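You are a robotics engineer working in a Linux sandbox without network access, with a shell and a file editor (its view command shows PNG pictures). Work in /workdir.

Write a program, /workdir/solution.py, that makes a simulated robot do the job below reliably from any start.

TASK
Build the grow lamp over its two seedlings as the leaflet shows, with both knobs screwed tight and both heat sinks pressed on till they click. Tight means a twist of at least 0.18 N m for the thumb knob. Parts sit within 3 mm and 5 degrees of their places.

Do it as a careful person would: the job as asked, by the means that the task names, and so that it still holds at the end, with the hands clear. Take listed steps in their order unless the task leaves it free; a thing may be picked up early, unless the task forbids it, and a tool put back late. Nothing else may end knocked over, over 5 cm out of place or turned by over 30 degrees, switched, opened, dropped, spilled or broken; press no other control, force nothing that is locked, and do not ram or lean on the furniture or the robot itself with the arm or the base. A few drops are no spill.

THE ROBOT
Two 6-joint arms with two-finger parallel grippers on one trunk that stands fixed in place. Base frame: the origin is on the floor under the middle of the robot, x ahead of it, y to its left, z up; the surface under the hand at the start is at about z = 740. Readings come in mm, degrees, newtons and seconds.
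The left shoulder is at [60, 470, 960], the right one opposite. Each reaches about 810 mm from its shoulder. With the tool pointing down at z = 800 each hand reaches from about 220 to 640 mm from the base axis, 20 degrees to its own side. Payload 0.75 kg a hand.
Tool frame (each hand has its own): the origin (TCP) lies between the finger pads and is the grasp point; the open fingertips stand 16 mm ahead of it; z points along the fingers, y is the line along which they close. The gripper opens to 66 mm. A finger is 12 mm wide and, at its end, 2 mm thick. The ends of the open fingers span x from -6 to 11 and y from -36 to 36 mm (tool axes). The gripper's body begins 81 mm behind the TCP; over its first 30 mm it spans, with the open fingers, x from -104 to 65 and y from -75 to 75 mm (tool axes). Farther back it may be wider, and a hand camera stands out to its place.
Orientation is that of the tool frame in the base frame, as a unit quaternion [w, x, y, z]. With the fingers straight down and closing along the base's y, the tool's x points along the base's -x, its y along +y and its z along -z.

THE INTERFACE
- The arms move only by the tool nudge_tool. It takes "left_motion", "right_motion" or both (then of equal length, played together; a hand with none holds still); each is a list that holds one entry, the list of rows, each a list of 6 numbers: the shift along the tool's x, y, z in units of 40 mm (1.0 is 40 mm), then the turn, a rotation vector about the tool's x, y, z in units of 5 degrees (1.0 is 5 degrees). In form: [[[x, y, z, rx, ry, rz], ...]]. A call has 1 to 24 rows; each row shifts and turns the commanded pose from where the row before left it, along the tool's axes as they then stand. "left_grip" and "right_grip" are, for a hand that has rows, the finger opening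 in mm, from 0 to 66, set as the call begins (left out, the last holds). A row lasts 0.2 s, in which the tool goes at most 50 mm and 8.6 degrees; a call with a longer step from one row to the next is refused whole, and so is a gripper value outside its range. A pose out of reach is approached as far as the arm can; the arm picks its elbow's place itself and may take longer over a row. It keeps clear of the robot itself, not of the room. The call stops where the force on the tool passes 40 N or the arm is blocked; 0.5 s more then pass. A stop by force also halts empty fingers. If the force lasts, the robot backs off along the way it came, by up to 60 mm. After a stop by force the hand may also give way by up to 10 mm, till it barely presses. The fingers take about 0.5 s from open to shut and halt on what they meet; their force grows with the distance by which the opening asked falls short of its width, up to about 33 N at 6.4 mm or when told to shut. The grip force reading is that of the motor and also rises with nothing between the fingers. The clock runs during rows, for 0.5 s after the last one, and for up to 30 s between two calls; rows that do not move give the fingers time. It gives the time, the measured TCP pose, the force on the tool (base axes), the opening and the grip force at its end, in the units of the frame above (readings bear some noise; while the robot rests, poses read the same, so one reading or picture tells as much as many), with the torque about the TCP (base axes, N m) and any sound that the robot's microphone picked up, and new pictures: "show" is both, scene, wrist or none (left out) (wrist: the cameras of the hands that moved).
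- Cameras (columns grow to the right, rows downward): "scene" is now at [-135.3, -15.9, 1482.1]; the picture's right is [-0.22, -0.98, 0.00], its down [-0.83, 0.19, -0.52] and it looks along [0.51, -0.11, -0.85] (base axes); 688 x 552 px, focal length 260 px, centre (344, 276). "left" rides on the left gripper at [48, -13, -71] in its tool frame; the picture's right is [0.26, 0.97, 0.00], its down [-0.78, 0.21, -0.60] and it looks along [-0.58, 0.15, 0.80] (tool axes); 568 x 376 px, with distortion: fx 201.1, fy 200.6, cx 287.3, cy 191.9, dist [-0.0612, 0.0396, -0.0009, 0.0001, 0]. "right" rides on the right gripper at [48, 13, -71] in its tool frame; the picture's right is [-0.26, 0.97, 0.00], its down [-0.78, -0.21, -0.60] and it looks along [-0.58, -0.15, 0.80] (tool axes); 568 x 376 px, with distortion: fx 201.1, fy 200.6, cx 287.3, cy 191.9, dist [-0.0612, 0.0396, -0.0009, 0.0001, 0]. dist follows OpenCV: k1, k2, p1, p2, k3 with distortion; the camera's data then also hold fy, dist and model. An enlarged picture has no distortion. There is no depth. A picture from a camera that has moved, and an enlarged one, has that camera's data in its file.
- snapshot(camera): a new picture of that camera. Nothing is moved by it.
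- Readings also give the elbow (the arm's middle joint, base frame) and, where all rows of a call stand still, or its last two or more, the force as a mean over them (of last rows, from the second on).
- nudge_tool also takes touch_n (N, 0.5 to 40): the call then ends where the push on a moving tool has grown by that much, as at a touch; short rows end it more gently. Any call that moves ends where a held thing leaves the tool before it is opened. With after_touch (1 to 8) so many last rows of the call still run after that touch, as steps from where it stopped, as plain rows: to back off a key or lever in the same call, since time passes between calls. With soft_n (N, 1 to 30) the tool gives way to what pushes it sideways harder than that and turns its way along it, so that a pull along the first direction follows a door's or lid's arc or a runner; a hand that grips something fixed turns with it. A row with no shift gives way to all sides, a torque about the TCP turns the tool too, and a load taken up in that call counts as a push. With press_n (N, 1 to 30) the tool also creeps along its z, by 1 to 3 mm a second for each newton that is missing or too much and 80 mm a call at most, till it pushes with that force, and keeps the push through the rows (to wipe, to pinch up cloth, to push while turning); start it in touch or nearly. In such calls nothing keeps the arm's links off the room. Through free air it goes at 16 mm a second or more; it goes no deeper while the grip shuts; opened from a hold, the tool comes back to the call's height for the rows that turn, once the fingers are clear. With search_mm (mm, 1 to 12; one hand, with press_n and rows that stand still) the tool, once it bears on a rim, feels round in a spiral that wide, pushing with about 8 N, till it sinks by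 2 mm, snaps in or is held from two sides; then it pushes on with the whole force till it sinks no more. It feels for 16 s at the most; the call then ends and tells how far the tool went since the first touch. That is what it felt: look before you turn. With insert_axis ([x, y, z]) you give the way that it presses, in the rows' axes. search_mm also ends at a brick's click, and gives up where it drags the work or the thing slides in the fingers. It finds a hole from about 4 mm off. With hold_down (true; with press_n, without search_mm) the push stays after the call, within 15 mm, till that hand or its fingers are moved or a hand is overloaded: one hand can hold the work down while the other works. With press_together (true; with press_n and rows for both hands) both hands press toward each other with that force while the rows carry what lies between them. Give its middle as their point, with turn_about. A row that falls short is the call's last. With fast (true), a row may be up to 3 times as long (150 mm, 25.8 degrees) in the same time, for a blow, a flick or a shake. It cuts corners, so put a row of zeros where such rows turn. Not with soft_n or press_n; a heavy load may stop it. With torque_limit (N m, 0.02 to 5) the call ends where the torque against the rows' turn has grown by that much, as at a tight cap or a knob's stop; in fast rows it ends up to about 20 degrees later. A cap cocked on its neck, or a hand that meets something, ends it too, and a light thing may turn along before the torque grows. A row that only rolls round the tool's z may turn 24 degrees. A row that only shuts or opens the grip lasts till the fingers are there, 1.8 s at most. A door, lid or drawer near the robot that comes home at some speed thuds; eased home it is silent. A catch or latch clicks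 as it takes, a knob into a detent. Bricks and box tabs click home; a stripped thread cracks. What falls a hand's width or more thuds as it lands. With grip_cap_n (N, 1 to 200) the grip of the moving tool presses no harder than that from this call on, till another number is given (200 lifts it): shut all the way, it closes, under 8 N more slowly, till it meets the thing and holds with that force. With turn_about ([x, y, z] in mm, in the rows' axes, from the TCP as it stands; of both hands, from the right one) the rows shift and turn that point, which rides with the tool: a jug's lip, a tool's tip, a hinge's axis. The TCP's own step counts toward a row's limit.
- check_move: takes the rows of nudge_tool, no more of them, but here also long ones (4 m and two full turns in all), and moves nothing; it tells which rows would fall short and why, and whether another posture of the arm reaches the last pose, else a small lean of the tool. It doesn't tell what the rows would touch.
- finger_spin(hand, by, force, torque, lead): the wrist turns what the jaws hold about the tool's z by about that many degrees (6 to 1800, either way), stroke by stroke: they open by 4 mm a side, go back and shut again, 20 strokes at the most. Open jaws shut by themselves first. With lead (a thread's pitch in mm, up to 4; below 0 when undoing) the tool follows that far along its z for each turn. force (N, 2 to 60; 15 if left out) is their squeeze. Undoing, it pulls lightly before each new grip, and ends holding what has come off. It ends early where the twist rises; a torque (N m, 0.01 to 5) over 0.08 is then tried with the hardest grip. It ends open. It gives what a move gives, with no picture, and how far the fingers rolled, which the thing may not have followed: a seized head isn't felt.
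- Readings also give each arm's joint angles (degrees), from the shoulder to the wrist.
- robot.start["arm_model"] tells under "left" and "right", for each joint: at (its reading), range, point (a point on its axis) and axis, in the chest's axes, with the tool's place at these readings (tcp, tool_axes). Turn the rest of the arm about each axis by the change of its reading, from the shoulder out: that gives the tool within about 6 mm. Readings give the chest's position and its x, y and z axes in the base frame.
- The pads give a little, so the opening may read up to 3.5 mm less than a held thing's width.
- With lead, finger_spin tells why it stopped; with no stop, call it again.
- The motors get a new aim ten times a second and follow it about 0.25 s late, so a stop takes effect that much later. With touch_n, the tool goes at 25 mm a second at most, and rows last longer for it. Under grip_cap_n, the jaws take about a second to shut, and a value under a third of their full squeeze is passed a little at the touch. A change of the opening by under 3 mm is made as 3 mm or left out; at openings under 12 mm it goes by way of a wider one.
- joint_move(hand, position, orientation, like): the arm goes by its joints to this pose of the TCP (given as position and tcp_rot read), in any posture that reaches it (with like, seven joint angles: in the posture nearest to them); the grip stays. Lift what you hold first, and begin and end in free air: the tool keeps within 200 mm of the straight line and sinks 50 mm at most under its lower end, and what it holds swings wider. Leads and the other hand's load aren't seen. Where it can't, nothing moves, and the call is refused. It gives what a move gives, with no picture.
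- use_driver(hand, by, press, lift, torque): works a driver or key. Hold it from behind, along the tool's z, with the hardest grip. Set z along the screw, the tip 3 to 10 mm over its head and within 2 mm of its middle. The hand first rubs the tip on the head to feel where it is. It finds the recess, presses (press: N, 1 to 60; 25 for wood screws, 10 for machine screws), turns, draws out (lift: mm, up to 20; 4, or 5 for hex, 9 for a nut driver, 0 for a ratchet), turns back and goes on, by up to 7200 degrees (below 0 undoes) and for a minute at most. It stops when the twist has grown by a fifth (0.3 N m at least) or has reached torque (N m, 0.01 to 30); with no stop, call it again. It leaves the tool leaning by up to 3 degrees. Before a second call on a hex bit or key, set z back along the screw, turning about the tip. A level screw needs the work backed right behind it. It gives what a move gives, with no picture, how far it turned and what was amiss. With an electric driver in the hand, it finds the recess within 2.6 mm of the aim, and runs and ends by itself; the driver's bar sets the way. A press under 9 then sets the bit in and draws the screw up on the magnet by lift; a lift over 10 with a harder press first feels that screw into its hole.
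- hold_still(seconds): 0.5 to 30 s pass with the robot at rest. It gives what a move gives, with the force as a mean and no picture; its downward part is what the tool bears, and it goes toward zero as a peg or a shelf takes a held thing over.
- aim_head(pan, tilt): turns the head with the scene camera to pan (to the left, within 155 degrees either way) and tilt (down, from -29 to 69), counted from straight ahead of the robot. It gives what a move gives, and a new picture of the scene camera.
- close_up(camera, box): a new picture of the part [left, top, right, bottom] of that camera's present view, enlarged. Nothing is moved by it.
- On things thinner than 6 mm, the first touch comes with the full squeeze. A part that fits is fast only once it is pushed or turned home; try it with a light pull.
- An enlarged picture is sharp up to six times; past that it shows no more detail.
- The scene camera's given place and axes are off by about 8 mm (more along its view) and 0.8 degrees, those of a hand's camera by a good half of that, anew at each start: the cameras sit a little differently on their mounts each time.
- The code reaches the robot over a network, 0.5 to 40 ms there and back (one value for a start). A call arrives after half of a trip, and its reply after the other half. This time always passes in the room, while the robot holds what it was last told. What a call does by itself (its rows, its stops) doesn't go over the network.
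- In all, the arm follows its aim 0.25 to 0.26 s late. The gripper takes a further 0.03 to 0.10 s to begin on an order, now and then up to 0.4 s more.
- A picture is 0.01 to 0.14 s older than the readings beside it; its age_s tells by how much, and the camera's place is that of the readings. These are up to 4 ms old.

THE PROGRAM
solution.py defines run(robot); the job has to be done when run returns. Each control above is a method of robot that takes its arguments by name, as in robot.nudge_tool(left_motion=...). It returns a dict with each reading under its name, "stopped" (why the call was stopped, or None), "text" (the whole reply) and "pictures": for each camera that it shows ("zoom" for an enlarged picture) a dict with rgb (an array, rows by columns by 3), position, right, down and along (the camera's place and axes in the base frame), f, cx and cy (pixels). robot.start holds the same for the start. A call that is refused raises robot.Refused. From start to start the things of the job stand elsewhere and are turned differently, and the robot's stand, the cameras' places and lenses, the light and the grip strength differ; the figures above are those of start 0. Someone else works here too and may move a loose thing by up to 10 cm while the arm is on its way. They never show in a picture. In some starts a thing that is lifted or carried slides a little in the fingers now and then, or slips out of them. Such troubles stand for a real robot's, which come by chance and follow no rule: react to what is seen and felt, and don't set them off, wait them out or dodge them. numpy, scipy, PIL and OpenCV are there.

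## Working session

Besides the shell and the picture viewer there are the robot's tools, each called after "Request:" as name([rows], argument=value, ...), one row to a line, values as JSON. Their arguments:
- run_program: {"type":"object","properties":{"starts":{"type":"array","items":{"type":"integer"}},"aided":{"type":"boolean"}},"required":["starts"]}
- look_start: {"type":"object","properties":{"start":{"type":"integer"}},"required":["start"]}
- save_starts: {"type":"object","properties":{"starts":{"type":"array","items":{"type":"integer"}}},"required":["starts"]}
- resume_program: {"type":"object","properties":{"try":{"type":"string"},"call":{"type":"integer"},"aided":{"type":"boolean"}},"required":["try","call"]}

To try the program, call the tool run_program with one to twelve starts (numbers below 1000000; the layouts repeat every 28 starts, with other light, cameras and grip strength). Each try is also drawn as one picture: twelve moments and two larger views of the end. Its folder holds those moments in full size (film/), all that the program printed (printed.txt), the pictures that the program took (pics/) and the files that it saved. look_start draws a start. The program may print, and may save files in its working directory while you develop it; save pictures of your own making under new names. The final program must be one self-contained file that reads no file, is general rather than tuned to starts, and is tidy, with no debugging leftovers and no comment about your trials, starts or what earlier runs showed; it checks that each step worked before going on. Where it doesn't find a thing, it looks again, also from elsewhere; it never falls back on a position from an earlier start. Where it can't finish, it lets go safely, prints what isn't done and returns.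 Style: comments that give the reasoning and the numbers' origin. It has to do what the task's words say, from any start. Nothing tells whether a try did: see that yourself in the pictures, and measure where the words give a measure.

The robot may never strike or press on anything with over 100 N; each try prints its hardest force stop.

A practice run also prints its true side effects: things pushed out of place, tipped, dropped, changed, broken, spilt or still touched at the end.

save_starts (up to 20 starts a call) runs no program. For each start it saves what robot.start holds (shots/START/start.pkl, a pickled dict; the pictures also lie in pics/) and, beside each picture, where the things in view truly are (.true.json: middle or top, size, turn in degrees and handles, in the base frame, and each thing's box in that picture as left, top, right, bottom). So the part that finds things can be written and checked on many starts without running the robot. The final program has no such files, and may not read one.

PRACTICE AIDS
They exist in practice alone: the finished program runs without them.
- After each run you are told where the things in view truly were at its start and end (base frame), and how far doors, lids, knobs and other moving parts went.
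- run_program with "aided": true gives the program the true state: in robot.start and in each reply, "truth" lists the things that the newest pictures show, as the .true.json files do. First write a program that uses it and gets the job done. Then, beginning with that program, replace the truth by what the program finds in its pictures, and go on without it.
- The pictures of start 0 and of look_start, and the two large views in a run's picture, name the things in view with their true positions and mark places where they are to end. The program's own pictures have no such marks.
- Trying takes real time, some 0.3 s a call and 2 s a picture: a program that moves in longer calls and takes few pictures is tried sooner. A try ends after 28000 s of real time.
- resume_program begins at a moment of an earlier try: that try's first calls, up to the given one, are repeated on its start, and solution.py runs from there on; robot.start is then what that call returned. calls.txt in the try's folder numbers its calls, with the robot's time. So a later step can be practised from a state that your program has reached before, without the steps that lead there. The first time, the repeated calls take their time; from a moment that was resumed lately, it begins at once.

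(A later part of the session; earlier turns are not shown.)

```bash
cd /workdir; f=$(ls -d runs/* | tail -1)/out.txt; grep -vE "  line|  settle|  grip|[0-9] (settle|grip) |plan|CHECKP|let_go" $f | sed '/mount shade/,$d' | cut -c1-200 | sed 's/  */ /g'
```

```text
 261 0 pick R knob[ 558 -252 740] (270,25,0)
 263 384 fit#0 knob 0.85 [ 559.8 -255.19 740.23] yaw 90.6 tilt 0.2 d [ -3.6 -0.4 0.2 0.2 0.1 -22.4]
 270 392 span 270 (0, 25, 0)
 270 392 put R place[ 448 -160 908] (0,25,0)
 273 400 fit#1 knob 0.47 [ 450.97 -186.34 931.67] yaw -114.5 tilt 0.2 d [-0.2 -0.5 0.5 0.3 0.6 -1.4]
 273 400 fit#2 knob 0.44 [ 450.86 -186.31 931.56] yaw -115.5 tilt 0.1 d [-0.3 -0.5 0.4 0.3 0.6 -2.4]
 273 400 fit#3 knob 0.43 [ 450.87 -186.31 931.59] yaw -116.5 tilt 0.2 d [-0.2 -0.4 0.4 0.3 0.7 -3.4]
 274 400 fit#4 post 0.85 [ 447.56 -159.49 754.75] yaw 179.4 tilt 0.3 d [-0.2 0.2 0.4 -0. 0. 0. ]
 281 409 foot over bar 7.717488746254389
 285 427 stroke 0 tool [ 448.35 -155.25 947.03] yaw 90.9 gap 28.1 11.6 F [-8.1, -7.6, -3.1] T [0.05, -0.04, 0.11]
 285 427 err [0.04 2.18 3.1 ] ([446.0, -156.0, 931.0], 2.0, 1)
 291 446 !! nudge_tool stopped in row 11 (right hand): the torque grew by the amount asked; the commanded pose is now the measured one []
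 291 446 stroke 270 tool [ 451.16 -161.4 944.52] yaw -40.6 gap 28.1 8.3 F [-13.2, -7.1, -5.0] T [0.17, -0.23, -0.13]
 291 446 err [ 0.28 -0.51 0.61] ([447.0, -158.0, 931.0], -39.0, 1)
 291 446 TEXT ['stopped in row 11 (right hand): the torque grew by the amount asked; the commanded pose is now the measured one']
 291 446 stopped at 41.12035353417696 aim-q [-0. -0. 0. 0. -0. -0.]
 292 448 opened tool [ 451.25 -161.22 944.44] yaw -40.6 gap 42.1 0.1 F [0.4, 0.3, -0.6] T [-0.01, -0.15, -0.06]
 292 448 aim-q [ 0.02 -0.12 0.16 -0.09 -0.13 -0. ]
 293 448 resync dq [ 0. 0.21 0.11 -0.21 -0.08 -0.02] aim-q [ 0.02 -0.33 0.05 0.12 -0.05 0.02]
 293 448 TEXT []
 297 453 gripped tool [ 451.13 -162.2 941.48] yaw -40.3 gap 27.8 19.2 F [5.2, 2.2, 0.2] T [0.01, -0.18, -0.05]
 297 453 ([445.0, -158.0, 928.0], -39.0, 0)
 299 461 tight tool [ 448.87 -163.47 941.06] yaw -79.2 gap 27.8 19.4 F [5.7, 2.2, 0.8] T [0.12, -0.03, 0.08]
 299 461 TEXT []
 299 461 ([445.0, -158.0, 928.0], -78.0, 0)
 303 465 resync dq [-0.01 -0.03 -0.05 0.01 0.03 -0. ] aim-q [ 0.11 -2.54 -0.79 -0.03 -0. 0.27]
 303 465 TEXT []
 304 465 fit#5 knob 0.77 [ 447.72 -159.56 914.37] yaw 168.9 tilt 0.2 d [ 0.4 -0.3 5.6 0.2 0.1 -10.5]
 304 465 ([445.0, -158.0, 927.0], -78.0, 0)
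 304 465 pick R knob[ 497 -312 740] (300,0,0)
 306 472 fit#6 knob 0.85 [ 498.07 -314.1 740.28] yaw 58.5 tilt 0.2 d [ -1.9 -1.4 0.3 0.2 0.1 -22.5]
 316 483 put R spot[320 0 740] (90,0,0)
 319 489 fit#7 knob 0.77 [317.55 -2.69 750.96] yaw 127.4 tilt 1.3 d [ 0.5 -0.3 0. -0. -0.1 -0.2]
 319 489 lower R spot[320 0 740] [320.3 0.2 767.1]
 329 499 fit#8 knob 0.83 [321.15 0.55 740.97] yaw 127.2 tilt 0.3 d [ 0.5 -0.6 -0.1 0.5 -0.1 -0.1]
 329 499 sits R knob[321 1 741] spot[320 0 740] -> True
 329 499 pick L knob[321 1 741] (150,0,0)
 333 511 fit#9 knob 0.90 [320.19 -0.83 741.05] yaw 127.1 tilt 0.3 d [-0.5 1.6 0.1 -0.1 -0.1 -0.1]
 340 519 span 270 (240, 0, 0)
 340 519 put L place[449 75 908] (240,0,0)
 343 526 fit#10 knob 0.84 [461.24 93.45 934.49] yaw -89.5 tilt 0.9 d [ 0.3 1.3 -0.5 0.1 -0.2 2.7]
 344 526 fit#11 post 0.84 [449.12 75.02 755.26] yaw 177.9 tilt 0.5 d [-0.1 -1.3 1. -0. -0.1 -0. ]
 350 533 foot over bar 6.248527379477764
 352 540 stroke 0 tool [447.23 79.03 943.55] yaw -34.3 gap 27.8 11.7 F [-12.2, 12.2, -2.5] T [-0.2, -0.15, 0.06]
 352 540 err [-0.64 0.71 -0.68] ([444.0, 78.0, 928.0], 21.0, 0)
 358 559 stroke 270 tool [448.35 78.31 942.76] yaw -34.2 gap 27.8 9.5 F [-11.7, 12.1, 0.3] T [-0.09, -0.04, 0.03]
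 358 559 err [ 0.54 -0.01 -1.47] ([445.0, 78.0, 927.0], 113.0, 0)
 364 576 stroke 540 tool [448.24 78.43 941.95] yaw -34.1 gap 27.8 8.4 F [-12.0, 10.4, 0.3] T [-0.11, -0.04, 0.06]
 364 576 err [ 0.39 0.11 -2.28] ([445.0, 78.0, 926.0], -157.0, 0)
 371 596 stroke 810 tool [447.82 78.25 937.63] yaw -34.2 gap 27.8 9.0 F [-5.4, 4.6, 0.0] T [0.11, 0.15, 0.08]
 371 596 err [-0.13 0.12 -6.61] ([444.0, 78.0, 928.0], -66.0, 0)
 378 614 stroke 1080 tool [448.65 76.63 940.66] yaw -34.5 gap 27.8 9.1 F [-8.9, 9.5, 0.1] T [-0.13, -0.07, 0.05]
 378 614 err [ 0.86 -1.79 -3.57] ([443.0, 78.0, 924.0], 25.0, 1)
 383 631 stroke 1350 tool [448.93 77.25 939.85] yaw -34.5 gap 27.8 8.9 F [4.7, -5.4, 6.5] T [0.16, 0.26, 0.05]
 383 631 err [ 1.17 -1.1 -4.37] ([446.0, 76.0, 923.0], 115.0, 1)
 390 648 stroke 1620 tool [448.43 77.94 938.24] yaw -34.2 gap 27.8 8.9 F [-7.2, 7.2, -0.4] T [-0.2, -0.14, 0.06]
 390 648 err [ 0.59 -0.32 -5.99] ([444.0, 78.0, 922.0], -155.0, 0)
 397 664 stroke 1890 tool [447.85 78.12 937.14] yaw -34.1 gap 27.8 8.8 F [-12.2, 10.8, -0.3] T [-0.15, -0.16, 0.08]
 397 664 err [-0.07 -0.08 -7.1 ] ([443.0, 78.0, 921.0], -64.0, 1)
 402 680 stroke 2160 tool [448.83 78.83 937.74] yaw -33.6 gap 28.1 9.4 F [-12.7, 10.9, -0.2] T [-0.14, -0.13, 0.17]
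 402 680 err [ 1. 0.66 -6.49] ([446.0, 78.0, 921.0], -78.0, 0)
 409 699 stroke 2430 tool [449.53 78.25 937.55] yaw -33.7 gap 28.1 8.0 F [-6.0, 4.9, 0.0] T [-0.02, -0.09, 0.14]
 409 699 err [ 1.75 -0.1 -6.67] ([445.0, 78.0, 921.0], -79.0, 0)
 414 719 stroke 2700 tool [448.72 78.94 935.84] yaw -33.9 gap 28.1 8.4 F [-3.1, 1.2, 2.8] T [0.09, 0.23, 0.14]
 414 719 err [ 0.92 0.77 -8.39] ([445.0, 78.0, 921.0], -79.0, 0)
 420 737 stroke 2970 tool [448.73 78.64 934.85] yaw -33.9 gap 28.1 9.2 F [-12.1, 11.3, 0.4] T [-0.19, -0.16, 0.16]
 420 737 err [ 0.88 0.44 -9.39] ([445.0, 78.0, 921.0], -80.0, 0)
 426 753 stroke 3240 tool [447.75 79.03 933.24] yaw -33.6 gap 28.1 9.4 F [-11.9, 11.8, 0.5] T [-0.14, -0.25, 0.18]
 426 753 err [ -0.16 0.82 -10.99] ([445.0, 78.0, 921.0], -80.0, 0)
 431 769 !! nudge_tool stopped in row 15 (left hand): the held thing left the tool; the commanded pose is now the measured one ['stopped in row 15 (left hand): the held thing left the tool; the comm
 431 769 stroke 3510 tool [461.87 93. 938.33] yaw 71.9 gap 0.0 11.9 F [-3.0, 3.7, -1.2] T [-0.14, -0.08, -0.02]
 431 769 err [14. 17.04 -5.87] ([451.0, 72.0, 928.0], -82.0, 3)
 431 769 TEXT ['stopped in row 15 (left hand): the held thing left the tool; the commanded pose is now the measured one']
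 431 769 stopped at 163.44510389420964 aim-q [ 0. -0. 0. 0. 0. -0.]
 432 770 opened tool [461.87 93.91 938.62] yaw 71.9 gap 42.4 0.1 F [-5.9, 7.9, -1.5] T [0.01, -0.1, 0.01]
 432 770 aim-q [ 0.03 -0.03 0.1 0.11 -0.28 0.01]
 433 770 resync dq [ 0.04 0.54 0.23 0. -0.07 0.02] aim-q [-0.01 -0.56 -0.12 0.11 -0.21 -0.01]
 433 770 TEXT []
 438 781 gripped tool [449.89 77.28 927.89] yaw -153.0 gap 25.7 17.8 F [14.4, -15.4, 1.8] T [0.26, 0.16, -0.01]
 438 781 ([453.0, 81.0, 922.0], -82.0, 3)
 439 782 step 2 tool [449.61 77.26 927.79] yaw -153.8 gap 25.7 17.3 F [15.6, -17.1, 0.0] T [0.22, 0.2, 0.34]
 439 782 ([453.0, 81.0, 922.0], -83.0, 3)
 440 782 step 4 tool [449.7 77.36 927.89] yaw -155.5 gap 25.7 18.2 F [11.4, -13.6, -3.5] T [0.18, 0.22, 0.38]
 440 782 ([453.0, 81.0, 922.0], -84.0, 3)
 441 783 step 6 tool [449.72 77.76 927.82] yaw -157.6 gap 25.7 18.3 F [1.1, -3.2, -9.5] T [-0.22, -0.28, 0.37]
 441 783 ([453.0, 81.0, 922.0], -86.0, 3)
 442 784 step 8 tool [448.01 78.15 928.4 ] yaw -159.4 gap 25.7 17.7 F [-8.7, 6.3, -16.3] T [-0.13, -0.08, 0.37]
 442 784 ([452.0, 81.0, 922.0], -88.0, 2)
 443 785 step 10 tool [449.31 77.46 931.11] yaw -161.6 gap 26.0 18.4 F [-11.4, 9.5, -16.8] T [-0.02, 0.02, 0.42]
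 443 785 ([453.0, 80.0, 925.0], -89.0, 2)
 444 786 step 12 tool [449.92 77.96 931.21] yaw -163.3 gap 26.0 18.2 F [6.5, -8.2, -7.3] T [0.24, 0.1, 0.46]
 444 786 ([454.0, 80.0, 925.0], -90.0, 2)
 445 787 step 14 tool [449.6 78.07 929.32] yaw -165.0 gap 26.0 18.0 F [9.5, -9.6, -6.2] T [0.21, 0.35, 0.5]
 445 787 ([454.0, 80.0, 923.0], -92.0, 2)
 446 788 step 16 tool [449.9 78.28 929.5 ] yaw -166.8 gap 26.0 18.9 F [-2.7, 3.5, -10.5] T [0.14, 0.0, 0.57]
 446 788 ([454.0, 80.0, 923.0], -94.0, 2)
 447 789 step 18 tool [449.72 77.44 930.02] yaw -170.4 gap 25.5 19.4 F [4.1, -4.8, -7.2] T [-0.12, 0.08, 0.27]
 447 789 ([455.0, 79.0, 924.0], -94.0, 1)
 448 790 step 20 tool [448.83 77.25 930.33] yaw -172.7 gap 25.0 17.5 F [4.1, -5.5, -7.3] T [-0.12, -0.17, 0.06]
 448 790 ([454.0, 78.0, 924.0], -93.0, 1)
 449 791 step 22 tool [448.12 76.65 930.42] yaw -174.6 gap 24.7 17.3 F [2.4, -2.9, -6.7] T [-0.3, 0.0, 0.13]
 449 791 ([454.0, 77.0, 924.0], -94.0, 1)
 450 793 step 24 tool [448.62 76.76 930.52] yaw -176.9 gap 24.4 19.2 F [2.0, -4.7, -6.7] T [-0.14, -0.08, 0.1]
 450 793 ([455.0, 77.0, 924.0], -94.0, 1)
 451 794 step 26 tool [448.74 76.93 930.63] yaw -178.3 gap 24.2 19.4 F [-5.3, 3.2, -10.4] T [-0.27, -0.01, 0.18]
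 451 794 ([456.0, 77.0, 924.0], -94.0, 1)
 452 794 step 28 tool [448.82 76.94 930.92] yaw 179.5 gap 23.9 18.2 F [-5.5, 3.8, -10.0] T [-0.24, -0.06, 0.14]
 452 794 ([456.0, 77.0, 924.0], -94.0, 1)
 453 796 step 30 tool [448.63 77.73 932.32] yaw 176.9 gap 23.4 18.7 F [-4.5, 4.2, -7.0] T [-0.25, -0.11, 0.03]
 453 796 ([457.0, 77.0, 925.0], -94.0, 0)
 454 797 step 32 tool [450.02 76.85 933.65] yaw 175.0 gap 23.1 18.1 F [3.8, -6.1, -3.1] T [0.22, 0.32, 0.08]
 454 797 ([458.0, 76.0, 927.0], -94.0, 0)
 455 798 step 34 tool [449.82 76.95 933.64] yaw 173.6 gap 22.9 19.3 F [7.1, -8.3, -1.3] T [-0.12, 0.06, 0.13]
 455 798 ([458.0, 75.0, 927.0], -94.0, 1)
 456 800 step 36 tool [449.62 77.05 932.83] yaw 171.1 gap 21.8 19.1 F [10.0, -12.3, 0.3] T [0.27, 0.18, 0.01]
 456 800 ([459.0, 75.0, 926.0], -93.0, 1)
 457 801 step 38 tool [449.12 77.05 934.34] yaw 168.9 gap 21.3 17.6 F [-5.7, 4.9, -6.7] T [-0.09, -0.12, -0.03]
 457 801 ([459.0, 74.0, 928.0], -93.0, 1)
 458 802 step 40 tool [449.32 77.15 933.34] yaw 167.2 gap 21.1 19.8 F [6.8, -8.6, -1.8] T [-0.12, 0.06, 0.0]
 458 802 ([459.0, 74.0, 926.0], -94.0, 1)
 459 803 step 42 tool [450.23 77.24 933.03] yaw 165.2 gap 20.5 17.8 F [-12.8, 12.8, -4.0] T [-0.28, -0.05, -0.03]
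 459 803 ([461.0, 73.0, 926.0], -93.0, 2)
 460 805 step 44 tool [450.34 78.15 932.53] yaw 163.2 gap 20.0 19.4 F [4.9, -3.8, -3.2] T [-0.08, -0.2, 0.06]
 460 805 ([461.0, 74.0, 926.0], -93.0, 2)
 461 806 !! nudge_tool stopped in row 2 (left hand): the held thing left the tool; the commanded pose is now the measured one ['stopped in row 2 (left hand): the held thing left the tool; the comman
 461 806 step 46 tool [451.53 81.46 933.81] yaw 161.3 gap 0.0 25.6 F [0.6, 0.2, 1.7] T [-0.04, -0.23, 0.02]
 461 806 ([468.0, 73.0, 926.0], -94.0, 3)
 462 807 step 48 tool [449.14 76.43 941.09] yaw 159.1 gap 0.0 25.5 F [6.3, -6.1, -2.2] T [0.19, 0.13, 0.06]
 462 807 ([465.0, 73.0, 925.0], -94.0, 2)
 466 812 resync dq [ 0.01 1.23 -0.61 -0.01 0.72 0.01] aim-q [-0.02 -0.67 -0.13 0.02 -0.18 -0.14]
 466 812 TEXT []
 467 812 fit#12 knob 0.11 [456.81 75.02 909.37] yaw -158.2 tilt 0.0 d [-7.6 1. 0.1 -0. -0. 23.9]
 467 812 ([462.0, 76.0, 921.0], -94.0, 0)
```

```bash
cd /workdir; ls; wc -l src/*.py dev/*.py; sed -n '/mount shade/,$p' runs/017_start0/out.txt | cut -c1-220 | head -150
```

```text
build.sh
dev
lay.py
pics
runs
shots
solution.py
src
start0
    89 src/00_head.py
   145 src/10_shapes.py
   131 src/15_parts.py
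   172 src/20_vision.py
   182 src/30_arm.py
   213 src/40_rig.py
   308 src/50_handling.py
    38 src/60_job.py
    13 dev/an3.py
    24 dev/an5.py
     4 dev/an6.py
    12 dev/an7.py
    61 dev/base.py
    26 dev/d1.py
    45 dev/d2.py
    16 dev/d3.py
    23 dev/d4.py
    13 dev/d5.py
    28 dev/d6.py
    13 dev/data.py
    29 dev/e1.py
    32 dev/e2.py
    20 dev/e3.py
    36 dev/e4.py
    27 dev/e5.py
    34 dev/e6.py
    54 dev/geo1.py
    38 dev/geo2.py
    11 dev/joints.py
    19 dev/kin0.py
    45 dev/lib0.py
    14 dev/rect.py
    13 dev/sheet.py
    18 dev/show.py
    20 dev/stub.py
     3 dev/t1.py
    23 dev/t2.py
    36 dev/t3.py
    91 dev/vis0.py
   132 dev/wrap.py
    60 dev/x_knob.py
  2311 total
 467   812 mount shade place[448 -93 882]
 467   812   plan shade[ 663 -270  740] place[448 -93 882] -> (2.67,R,(90,15,0),place[448 -93 882],(150,15,0))
 467   812   plan shade[ 366 -366  740] place[448 -93 882] -> (0.12,R,(240,0,0),place[448 -93 882],(135,0,0))
 467   812   pick R shade[ 366 -366  740] (240,0,0)
 470   820     fit#13 shade 0.75 [ 367.08 -366.64  740.17] yaw 135.0 tilt 0.4 d [-1.2 -0.3  0.2  0.3 -0.2  0. ]
 471   822     line z806.2 err [-0.32  0.66 -0.24] [-0.11 -0.05  0.05] F [1.8, 1.8, 4.7] 66.0
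 471   822     settle 0 err [-0.32  0.66  1.76] [-0.11 -0.05  0.05]
 472   823     line z787.7 err [ 0.3  -0.6   0.34] [ 0.25 -0.08  0.42] F [2.4, 1.2, 3.9] 66.0
 474   824     settle 2 err [ 0.97 -0.07  0.02] [ 0.42 -0.23  0.31]
 475   826     grip (0, 200, 4) 44.5 33.8
 476   828     line z813.6 err [-2.6  -1.04 -3.59] [-0.23  0.67  0.09] F [-0.7, -1.3, -7.2] 44.5
 476   828   put R place[448 -93 882] (135,0,0)
 478   832     fit#14 shade 0.80 [ 482.2  -127.25  936.53] yaw 164.5 tilt 1.0 d [ 0.3 -0.4 -0.1 -0.1  0.1 -0. ]
 479   832     fit#15 bar 0.66 [452.92 -43.52 895.91] yaw -90.2 tilt 0.2 d [2.8 4.3 2.  0.  0.1 0.2]
 479   832     lower R place[453 -96 884] [453.5 -95.1 927.4]
 481   836       line z959.4 err [-1.9   0.34  2.37] [0.   0.34 0.08] F [6.1, 5.5, -1.5] 44.5
 485   838       settle 4 err [0.32 0.34 0.07] [ 0.54 -0.08  0.05]
 486   840       line z947.4 err [0.67 0.09 1.52] [ 0.2  -0.28 -0.02] F [1.0, 0.3, 3.5] 44.5
 487   841       line z938.4 err [-0.5   0.94  2.25] [ 0.23 -0.01 -0.06] F [2.1, 1.8, 3.7] 44.5
 488   843       line z926.4 err [0.04 0.03 1.72] [-0.03 -0.16 -0.07] F [2.2, 2.1, 3.6] 44.5
 488   843   let_go R shade
 490   845     grip (66.0,) 66.0 0.0
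 491   847     line z956.0 err [-0.06 -0.12 -0.69] [-0.03  0.02 -0.16] F [-4.9, -3.8, -4.9] 66.0
 492   847     fit#16 shade 0.74 [453.37 -95.6  882.09] yaw 164.4 tilt 0.1 d [-0.1  0.3 -1.9  0.1 -0.3  0. ]
 492   847   sits R shade[453 -96 882] place[453 -96 884] -> True
 492   847 CHECKPOINT 7 call 492
 492   847 mount shade place[453   8 884]
 492   847   plan shade[ 663 -270  740] place[453   8 884] -> (2.86,R,(90,20,0),place[453   8 884],(150,20,0))
 492   847   pick R shade[ 663 -270  740] (90,20,0)
 494   852     fit#17 shade 0.79 [ 664.65 -273.74  739.96] yaw -71.0 tilt 0.4 d [ 4.1  0.3 -0.  -0.4 -0.   0. ]
 495   853     line z807.0 err [-0.22  1.21  0.08] [ 0.22 -0.01  0.06] F [3.5, 0.1, 3.2] 66.0
 495   853     settle 0 err [-0.22  1.21  2.08] [ 0.22 -0.01  0.06]
 496   854     line z788.5 err [-0.21 -0.6   0.08] [ 0.14  0.18 -0.06] F [-1.2, -0.4, 3.9] 66.0
 498   856     settle 2 err [ 0.05 -0.55  0.78] [ 0.31 -0.18 -0.09]
 499   857     grip (0, 200, 4) 44.7 33.2
 500   859     line z814.3 err [-1.46 -0.44 -7.39] [-0.07  0.48  0.07] F [-0.6, 0.5, -6.3] 44.7
 500   859   put R place[453   8 884] (150,20,0)
 502   864     fit#18 shade 0.84 [409.76  32.34 939.56] yaw -30.0 tilt 0.7 d [-0.4 -0.3  0.   0.   0.1  0. ]
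 503   864     fit#19 bar 0.59 [458.13 -43.76 896.62] yaw -90.4 tilt 0.1 d [ 0.2  5.4  0.7  0.  -0.  -0.2]
 503   864     lower R place[458   8 885] [457.2   5.3 929. ]
 505   868       line z961.0 err [-1.03  0.75 -6.17] [-0.17  0.1   0.  ] F [-1.2, -2.3, 2.0] 44.7
 507   869       settle 2 err [-0.14 -0.23 -0.06] [-0.12  0.19 -0.12]
 508   871       line z949.0 err [-0.38  0.03  3.77] [0.09 0.02 0.23] F [13.3, 15.6, 3.4] 44.5
 509   876       stir 0.8 err [-0.75 -0.32  2.38] [0.11 0.16 0.16] F [-1.4, 1.0, -4.1]
 510   877       line z940.0 err [ 0.17 -0.42  2.95] [ 0.04 -0.17  0.07] F [2.9, 4.7, 4.0] 44.7
 511   879       line z928.0 err [-0.22 -0.46  1.24] [ 0.02 -0.17 -0.04] F [0.9, 0.6, 3.4] 44.7
 511   879   let_go R shade
 513   881     grip (66.0,) 65.5 0.1
 514   882     line z956.6 err [-0.11 -0.14  1.21] [ 0.03 -0.06  0.39] F [-1.4, -0.7, -6.1] 65.5
 515   882     fit#20 shade 0.83 [461.23   8.09 882.24] yaw -29.9 tilt 0.0 d [ 3.1  2.  -2.  -0.   0.1 -0. ]
 515   882   sits R shade[461   8 882] place[458   8 885] -> False
 515   882   plan shade[461   8 882] place[458   8 885] -> (4.49,L,(315,15,0),place[458   8 885],(45,15,0))
 515   882   pick L shade[461   8 882] (315,15,0)
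 518   893     fit#21 shade 0.81 [460.54   8.54 881.64] yaw -29.9 tilt 0.1 d [-0.8  0.1 -0.6 -0.1 -0.  -0. ]
 519   894     line z948.7 err [ 0.35  1.12 -5.25] [ 0.45  0.13 -0.09] F [14.3, -16.1, 3.1] 65.8
 519   894     settle 0 err [ 0.35  1.12 -3.25] [ 0.45  0.13 -0.09]
 520   895     line z930.2 err [-0.03 -0.48  0.84] [0.24 0.09 0.11] F [13.0, -13.6, 2.1] 65.8
 522   897     settle 2 err [-0.64 -0.06  0.04] [ 0.36  0.22 -0.19]
 523   898     grip (0, 200, 4) 44.5 32.7
 524   900     line z958.8 err [ 0.26  0.35 -0.4 ] [-0.08 -0.15  0.01] F [-13.9, 14.4, -5.6] 44.5
 524   900   put L place[458   8 885] (45,15,0)
 526   903     fit#22 shade 0.81 [493.47  43.73 927.71] yaw -0.2 tilt 0.9 d [ 1.1  1.3  1.7 -0.4 -0.7 -0. ]
 527   903     fit#23 bar 0.66 [459.78 -41.64 895.39] yaw -90.4 tilt 0.2 d [-2.1  1.7 -1.2 -0.1  0.  -0. ]
 527   903     lower L place[460  10 883] [460.2  12.  928.9]
 529   906       line z960.9 err [ 0.04 -0.03  0.52] [-0.2  -0.02  0.09] F [14.9, -16.3, 4.1] 44.5
 530   907       settle 1 err [-0.1   0.08  0.9 ] [-0.06  0.02 -0.11]
 531   908       line z948.9 err [ 0.78 -0.27  3.1 ] [-0.03 -0.23 -0.19] F [12.8, -13.4, 2.7] 44.5
 532   910       line z939.9 err [-0.36 -0.78  0.41] [-0.16  0.1  -0.1 ] F [13.0, -14.3, 1.6] 44.5
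 533   911       line z927.9 err [ 0.6  -0.56  1.31] [-0.16 -0.2   0.22] F [11.0, -12.3, 1.4] 44.5
 533   911   let_go L shade
 535   913     grip (66.0,) 66.0 0.1
 536   914     line z956.9 err [ 0.17 -0.31 -1.91] [-0.03 -0.04  0.05] F [-11.7, 14.2, -4.9] 66.0
 537   914     fit#24 shade 0.78 [460.63   8.95 881.88] yaw 0.1 tilt 0.1 d [-0.2 -0.7 -0.8  0.2  0.3  0. ]
 537   914   sits L shade[461   9 882] place[460  10 883] -> True
 537   914 CHECKPOINT 8 call 537
 537   914 mount light module place[453 -96 919]
 537   914   plan light module[365 189 740] place[453 -96 919] -> (6.75,L,(180,35,0),place[453 -96 919],(135,35,0))
 537   914   plan light module[ 293 -300  740] place[453 -96 919] -> (0.09,R,(255,0,0),place[453 -96 919],(240,0,0))
 537   914   pick R light module[ 293 -300  740] (255,0,0)
 540   924     fit#25 light module 0.96 [ 294.34 -299.95  740.31] yaw 141.0 tilt 0.6 d [-1.  -0.9  0.3  0.5 -0.4 -0. ]
 541   925     line z780.3 err [-0.33 -0.44  0.16] [0.1  0.02 0.26] F [-6.0, -4.1, 4.0] 45.5
 541   925     settle 0 err [-0.33 -0.44  2.16] [0.1  0.02 0.26]
 542   926     line z769.3 err [0.4  0.21 0.32] [0.01 0.13 0.28] F [-4.2, -4.2, 4.0] 45.5
 543   927     settle 1 err [-0.35  0.5   0.49] [0.08 0.33 0.21]
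 544   928     grip (0, 200, 4) 24.4 32.9
 545   930     line z795.2 err [-1.59 -1.24 -3.9 ] [-0.31  0.37 -0.28] F [-2.1, -0.6, -7.6] 24.4
 545   930   put R place[453 -96 919] (240,0,0)
 547   934     fit#26 light module 0.96 [ 471.21 -114.89  950.41] yaw 148.5 tilt 1.5 d [-0.3 -0.4 -0.1 -0.1 -0.2  0. ]
 548   934     fit#27 shade 0.80 [452.3  -94.36 882.2 ] yaw 164.4 tilt 0.0 d [ 1.4 -0.9  0.1  0.  -0.  -0. ]
 548   934     lower R place[452 -94 919] [452.7 -94.4 944.2]
 550   937       line z957.2 err [ 0.65  0.3  -0.84] [-0.25 -0.11  0.13] F [14.8, 15.1, 3.0] 24.4
 551   938       settle 1 err [-0.18 -0.19 -1.04] [-0.24 -0.07  0.14]
 552   939       line z945.2 err [1.48 2.04 4.67] [ 0.76 -0.81 -0.16] F [14.0, 13.4, 3.8] 24.4
 553   944       stir 0.8 err [2.2  2.24 4.87] [ 0.8  -0.83 -0.25] F [12.7, 12.3, 3.9]
 554   949       stir 1.5 err [2.58 1.82 4.67] [ 0.75 -0.8   0.  ] F [12.6, 14.0, 4.1]
 555   954       stir 2.3 err [2.28 1.65 2.29] [ 0.55 -0.32  0.06] F [14.0, 13.6, 3.2]
 556   955       line z943.2 err [3.19 0.77 2.47] [ 0.59 -0.82 -0.05] F [10.7, 8.7, 0.7] 24.4
 556   955   let_go R light module
 558   957     grip (46,) 46.3 0.1
 559   958     line z967.2 err [ 1.4   1.46 -0.01] [ 0.5  -0.49 -0.01] F [-11.7, -12.3, -5.8] 46.3
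 560   958     fit#28 light module 0.94 [453.1  -95.25 919.9 ] yaw 149.1 tilt 1.1 d [ 1.8  3.3 -0.8  2.  -1.3 -0. ]
 560   958   sits R light module[453 -95 920] place[452 -94 919] -> True
 560   958 CHECKPOINT 9 call 560
 560   958 mount light module place[461   9 919]
 560   958   plan light module[365 189 740] place[461   9 919] -> (2.72,L,(315,15,0),place[461   9 919],(315,15,0))
 560   958   pick L light module[365 189 740] (315,15,0)
 563   967     fit#29 light module 0.95 [367.32 187.88 740.26] yaw 5.0 tilt 0.7 d [ 2.2 -1.3  0.3  0.3  0.6 -0. ]
 564   968     line z781.3 err [-0.03  0.37 -1.15] [0.02 0.15 0.36] F [-4.7, 6.0, 3.6] 46.0
 564   968     settle 0 err [-0.03  0.37  0.85] [0.02 0.15 0.36]
 565   970     line z770.3 err [-0.32  0.41  0.11] [ 0.27 -0.07 -0.87] F [1.6, -0.1, 3.8] 46.0
 567   971     settle 2 err [-0.53  0.82 -0.72] [ 0.29  0.02 -0.33]
 568   973     grip (0, 200, 4) 24.4 33.0
 569   974     line z795.9 err [ 0.6  -1.1  -2.05] [-0.22  0.06  0.2 ] F [-0.7, 0.3, -6.2] 24.4
 569   974   put L place[461   9 919] (315,15,0)
 571   978     fit#30 light module 0.95 [477.21  23.48 954.88] yaw -0.0 tilt 0.5 d [ 0.2  1.2  0.3  0.1 -0.1 -0. ]
 572   978     fit#31 shade 0.75 [460.68   9.41 881.83] yaw 0.1 tilt 0.1 d [ 0.   0.5 -0.  -0.  -0.1  0. ]
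 572   978     lower L place[461   9 919] [459.8  11.9 944.1]
 574   981       line z957.1 err [-0.17  0.46 -1.87] [-0.03  0.01 -0.38] F [14.2, -16.7, 2.9] 24.4
 574   981       settle 0 err [-0.17  0.46  1.13] [-0.03  0.01 -0.38]
 575   983       line z945.1 err [ 0.43 -0.13 -0.47] [-0.1  -0.2   0.04] F [2.3, -3.6, 7.1] 24.4
 576   983       line z943.1 err [ 0.1  -0.27  1.34] [-0.14 -0.11  0.04] F [5.2, -5.5, 11.1] 24.4
 576   983   let_go L light module
 578   985     grip (46,) 46.5 0.1
 579   987     line z965.7 err [-0.43  0.11 -0.6 ] [-0.04  0.16  0.15] F [-11.4, 13.8, -5.1] 46.5
 580   987     fit#32 light module 0.95 [460.45   9.   919.35] yaw 0.5 tilt 1.0 d [ 0.8 -0.8  0.1  0.4  0.7 -0. ]
 580   987   sits L light module[460   9 919] place[461   9 919] -> True
 580   987 CHECKPOINT 10 call 580
 580   987 plan heat sink[ 475 -232  740] place[452 -94 919] -> (11.03,R,(285,30,0),place[452 -94 919],(105,30,0))
 580   987 plan heat sink[ 340 -228  740] place[452 -94 919] -> (2.61,R,(285,0,0),place[452 -94 919],(105,0,0))
 580   987 pick R heat sink[ 340 -228  740] (285,0,0)
 583   996   fit#33 heat sink 0.88 [ 342.64 -228.08  739.47] yaw 149.9 tilt 0.3 d [-2.3 -1.2 -0.5 -0.1 -0.2 -0.1]
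 584   999   line z792.5 err [-1.36  0.25  0.34] [-0.08  0.18 -0.04] F [-5.8, -5.6, 3.2] 66.0
 584   999   settle 0 err [-1.36  0.25  2.34] [-0.08  0.18 -0.04]
 585  1001   line z763.5 err [ 0.97 -1.32  0.17] [-0.13  0.21  0.35] F [-0.3, 1.6, 4.2] 66.0
 588  1003   settle 3 err [ 0.03  0.24 -0.45] [-0.07  0.24 -0.03]
 589  1004   grip (0, 200, 4) 46.0 33.3
 590  1006   line z789.3 err [ 0.27 -0.14 -2.23] [-0.26  0.17 -0.13] F [-0.2, -0.4, -7.2] 46.0
 590  1006 put R place[452 -94 919] (105,0,0)
 592  1011   fit#34 heat sink 0.94 [ 489.04 -134.83  951.18] yaw 89.3 tilt 0.5 d [ 0.2 -0.2  0.6  0.  -0.5 -0.1]
 593  1011   fit#35 shade 0.82 [453.12 -95.14 882.15] yaw -90.4 tilt 0.1 d [ 0.8  0.9 -0.1 -0.1 -0.   0. ]
 595  1014   line z961.4 err [-1.52  0.55 -2.46] [-0.12  0.56  0.09] F [0.4, 1.8, -4.4] 46.0
 596  1015   settle 1 err [-0.34  0.07  0.41] [-0.26  0.26  0.08]
 597  1016   line z951.4 err [1.63 0.25 1.68] [ 0.03 -0.22  0.01] F [15.4, 14.8, 2.6] 46.0
 600  1018   settle 3 err [-0.17 -0.78 -1.09] [ 0.07  0.07 -0.02]
 600  1018   CHECKPOINT s call 600
 601  1019   line z943.4 err [ 0.24 -0.89  0.28] [-0.04 -0.17 -0.05] F [4.6, 4.2, 3.6] 46.0
 601  1019   foot over seat 5.278164665437998 ([450.0, -94.0, 940.0], 90.0, 1)
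 601  1019   TEXT []
 602  1020   line z940.4 err [0.08 0.43 2.78] [ 0.1  -0.3  -0.05] F [3.0, 1.1, 3.6] 46.0
 602  1020   foot over seat 4.777263996229067 ([450.0, -93.0, 940.0], 90.0, 1)
```

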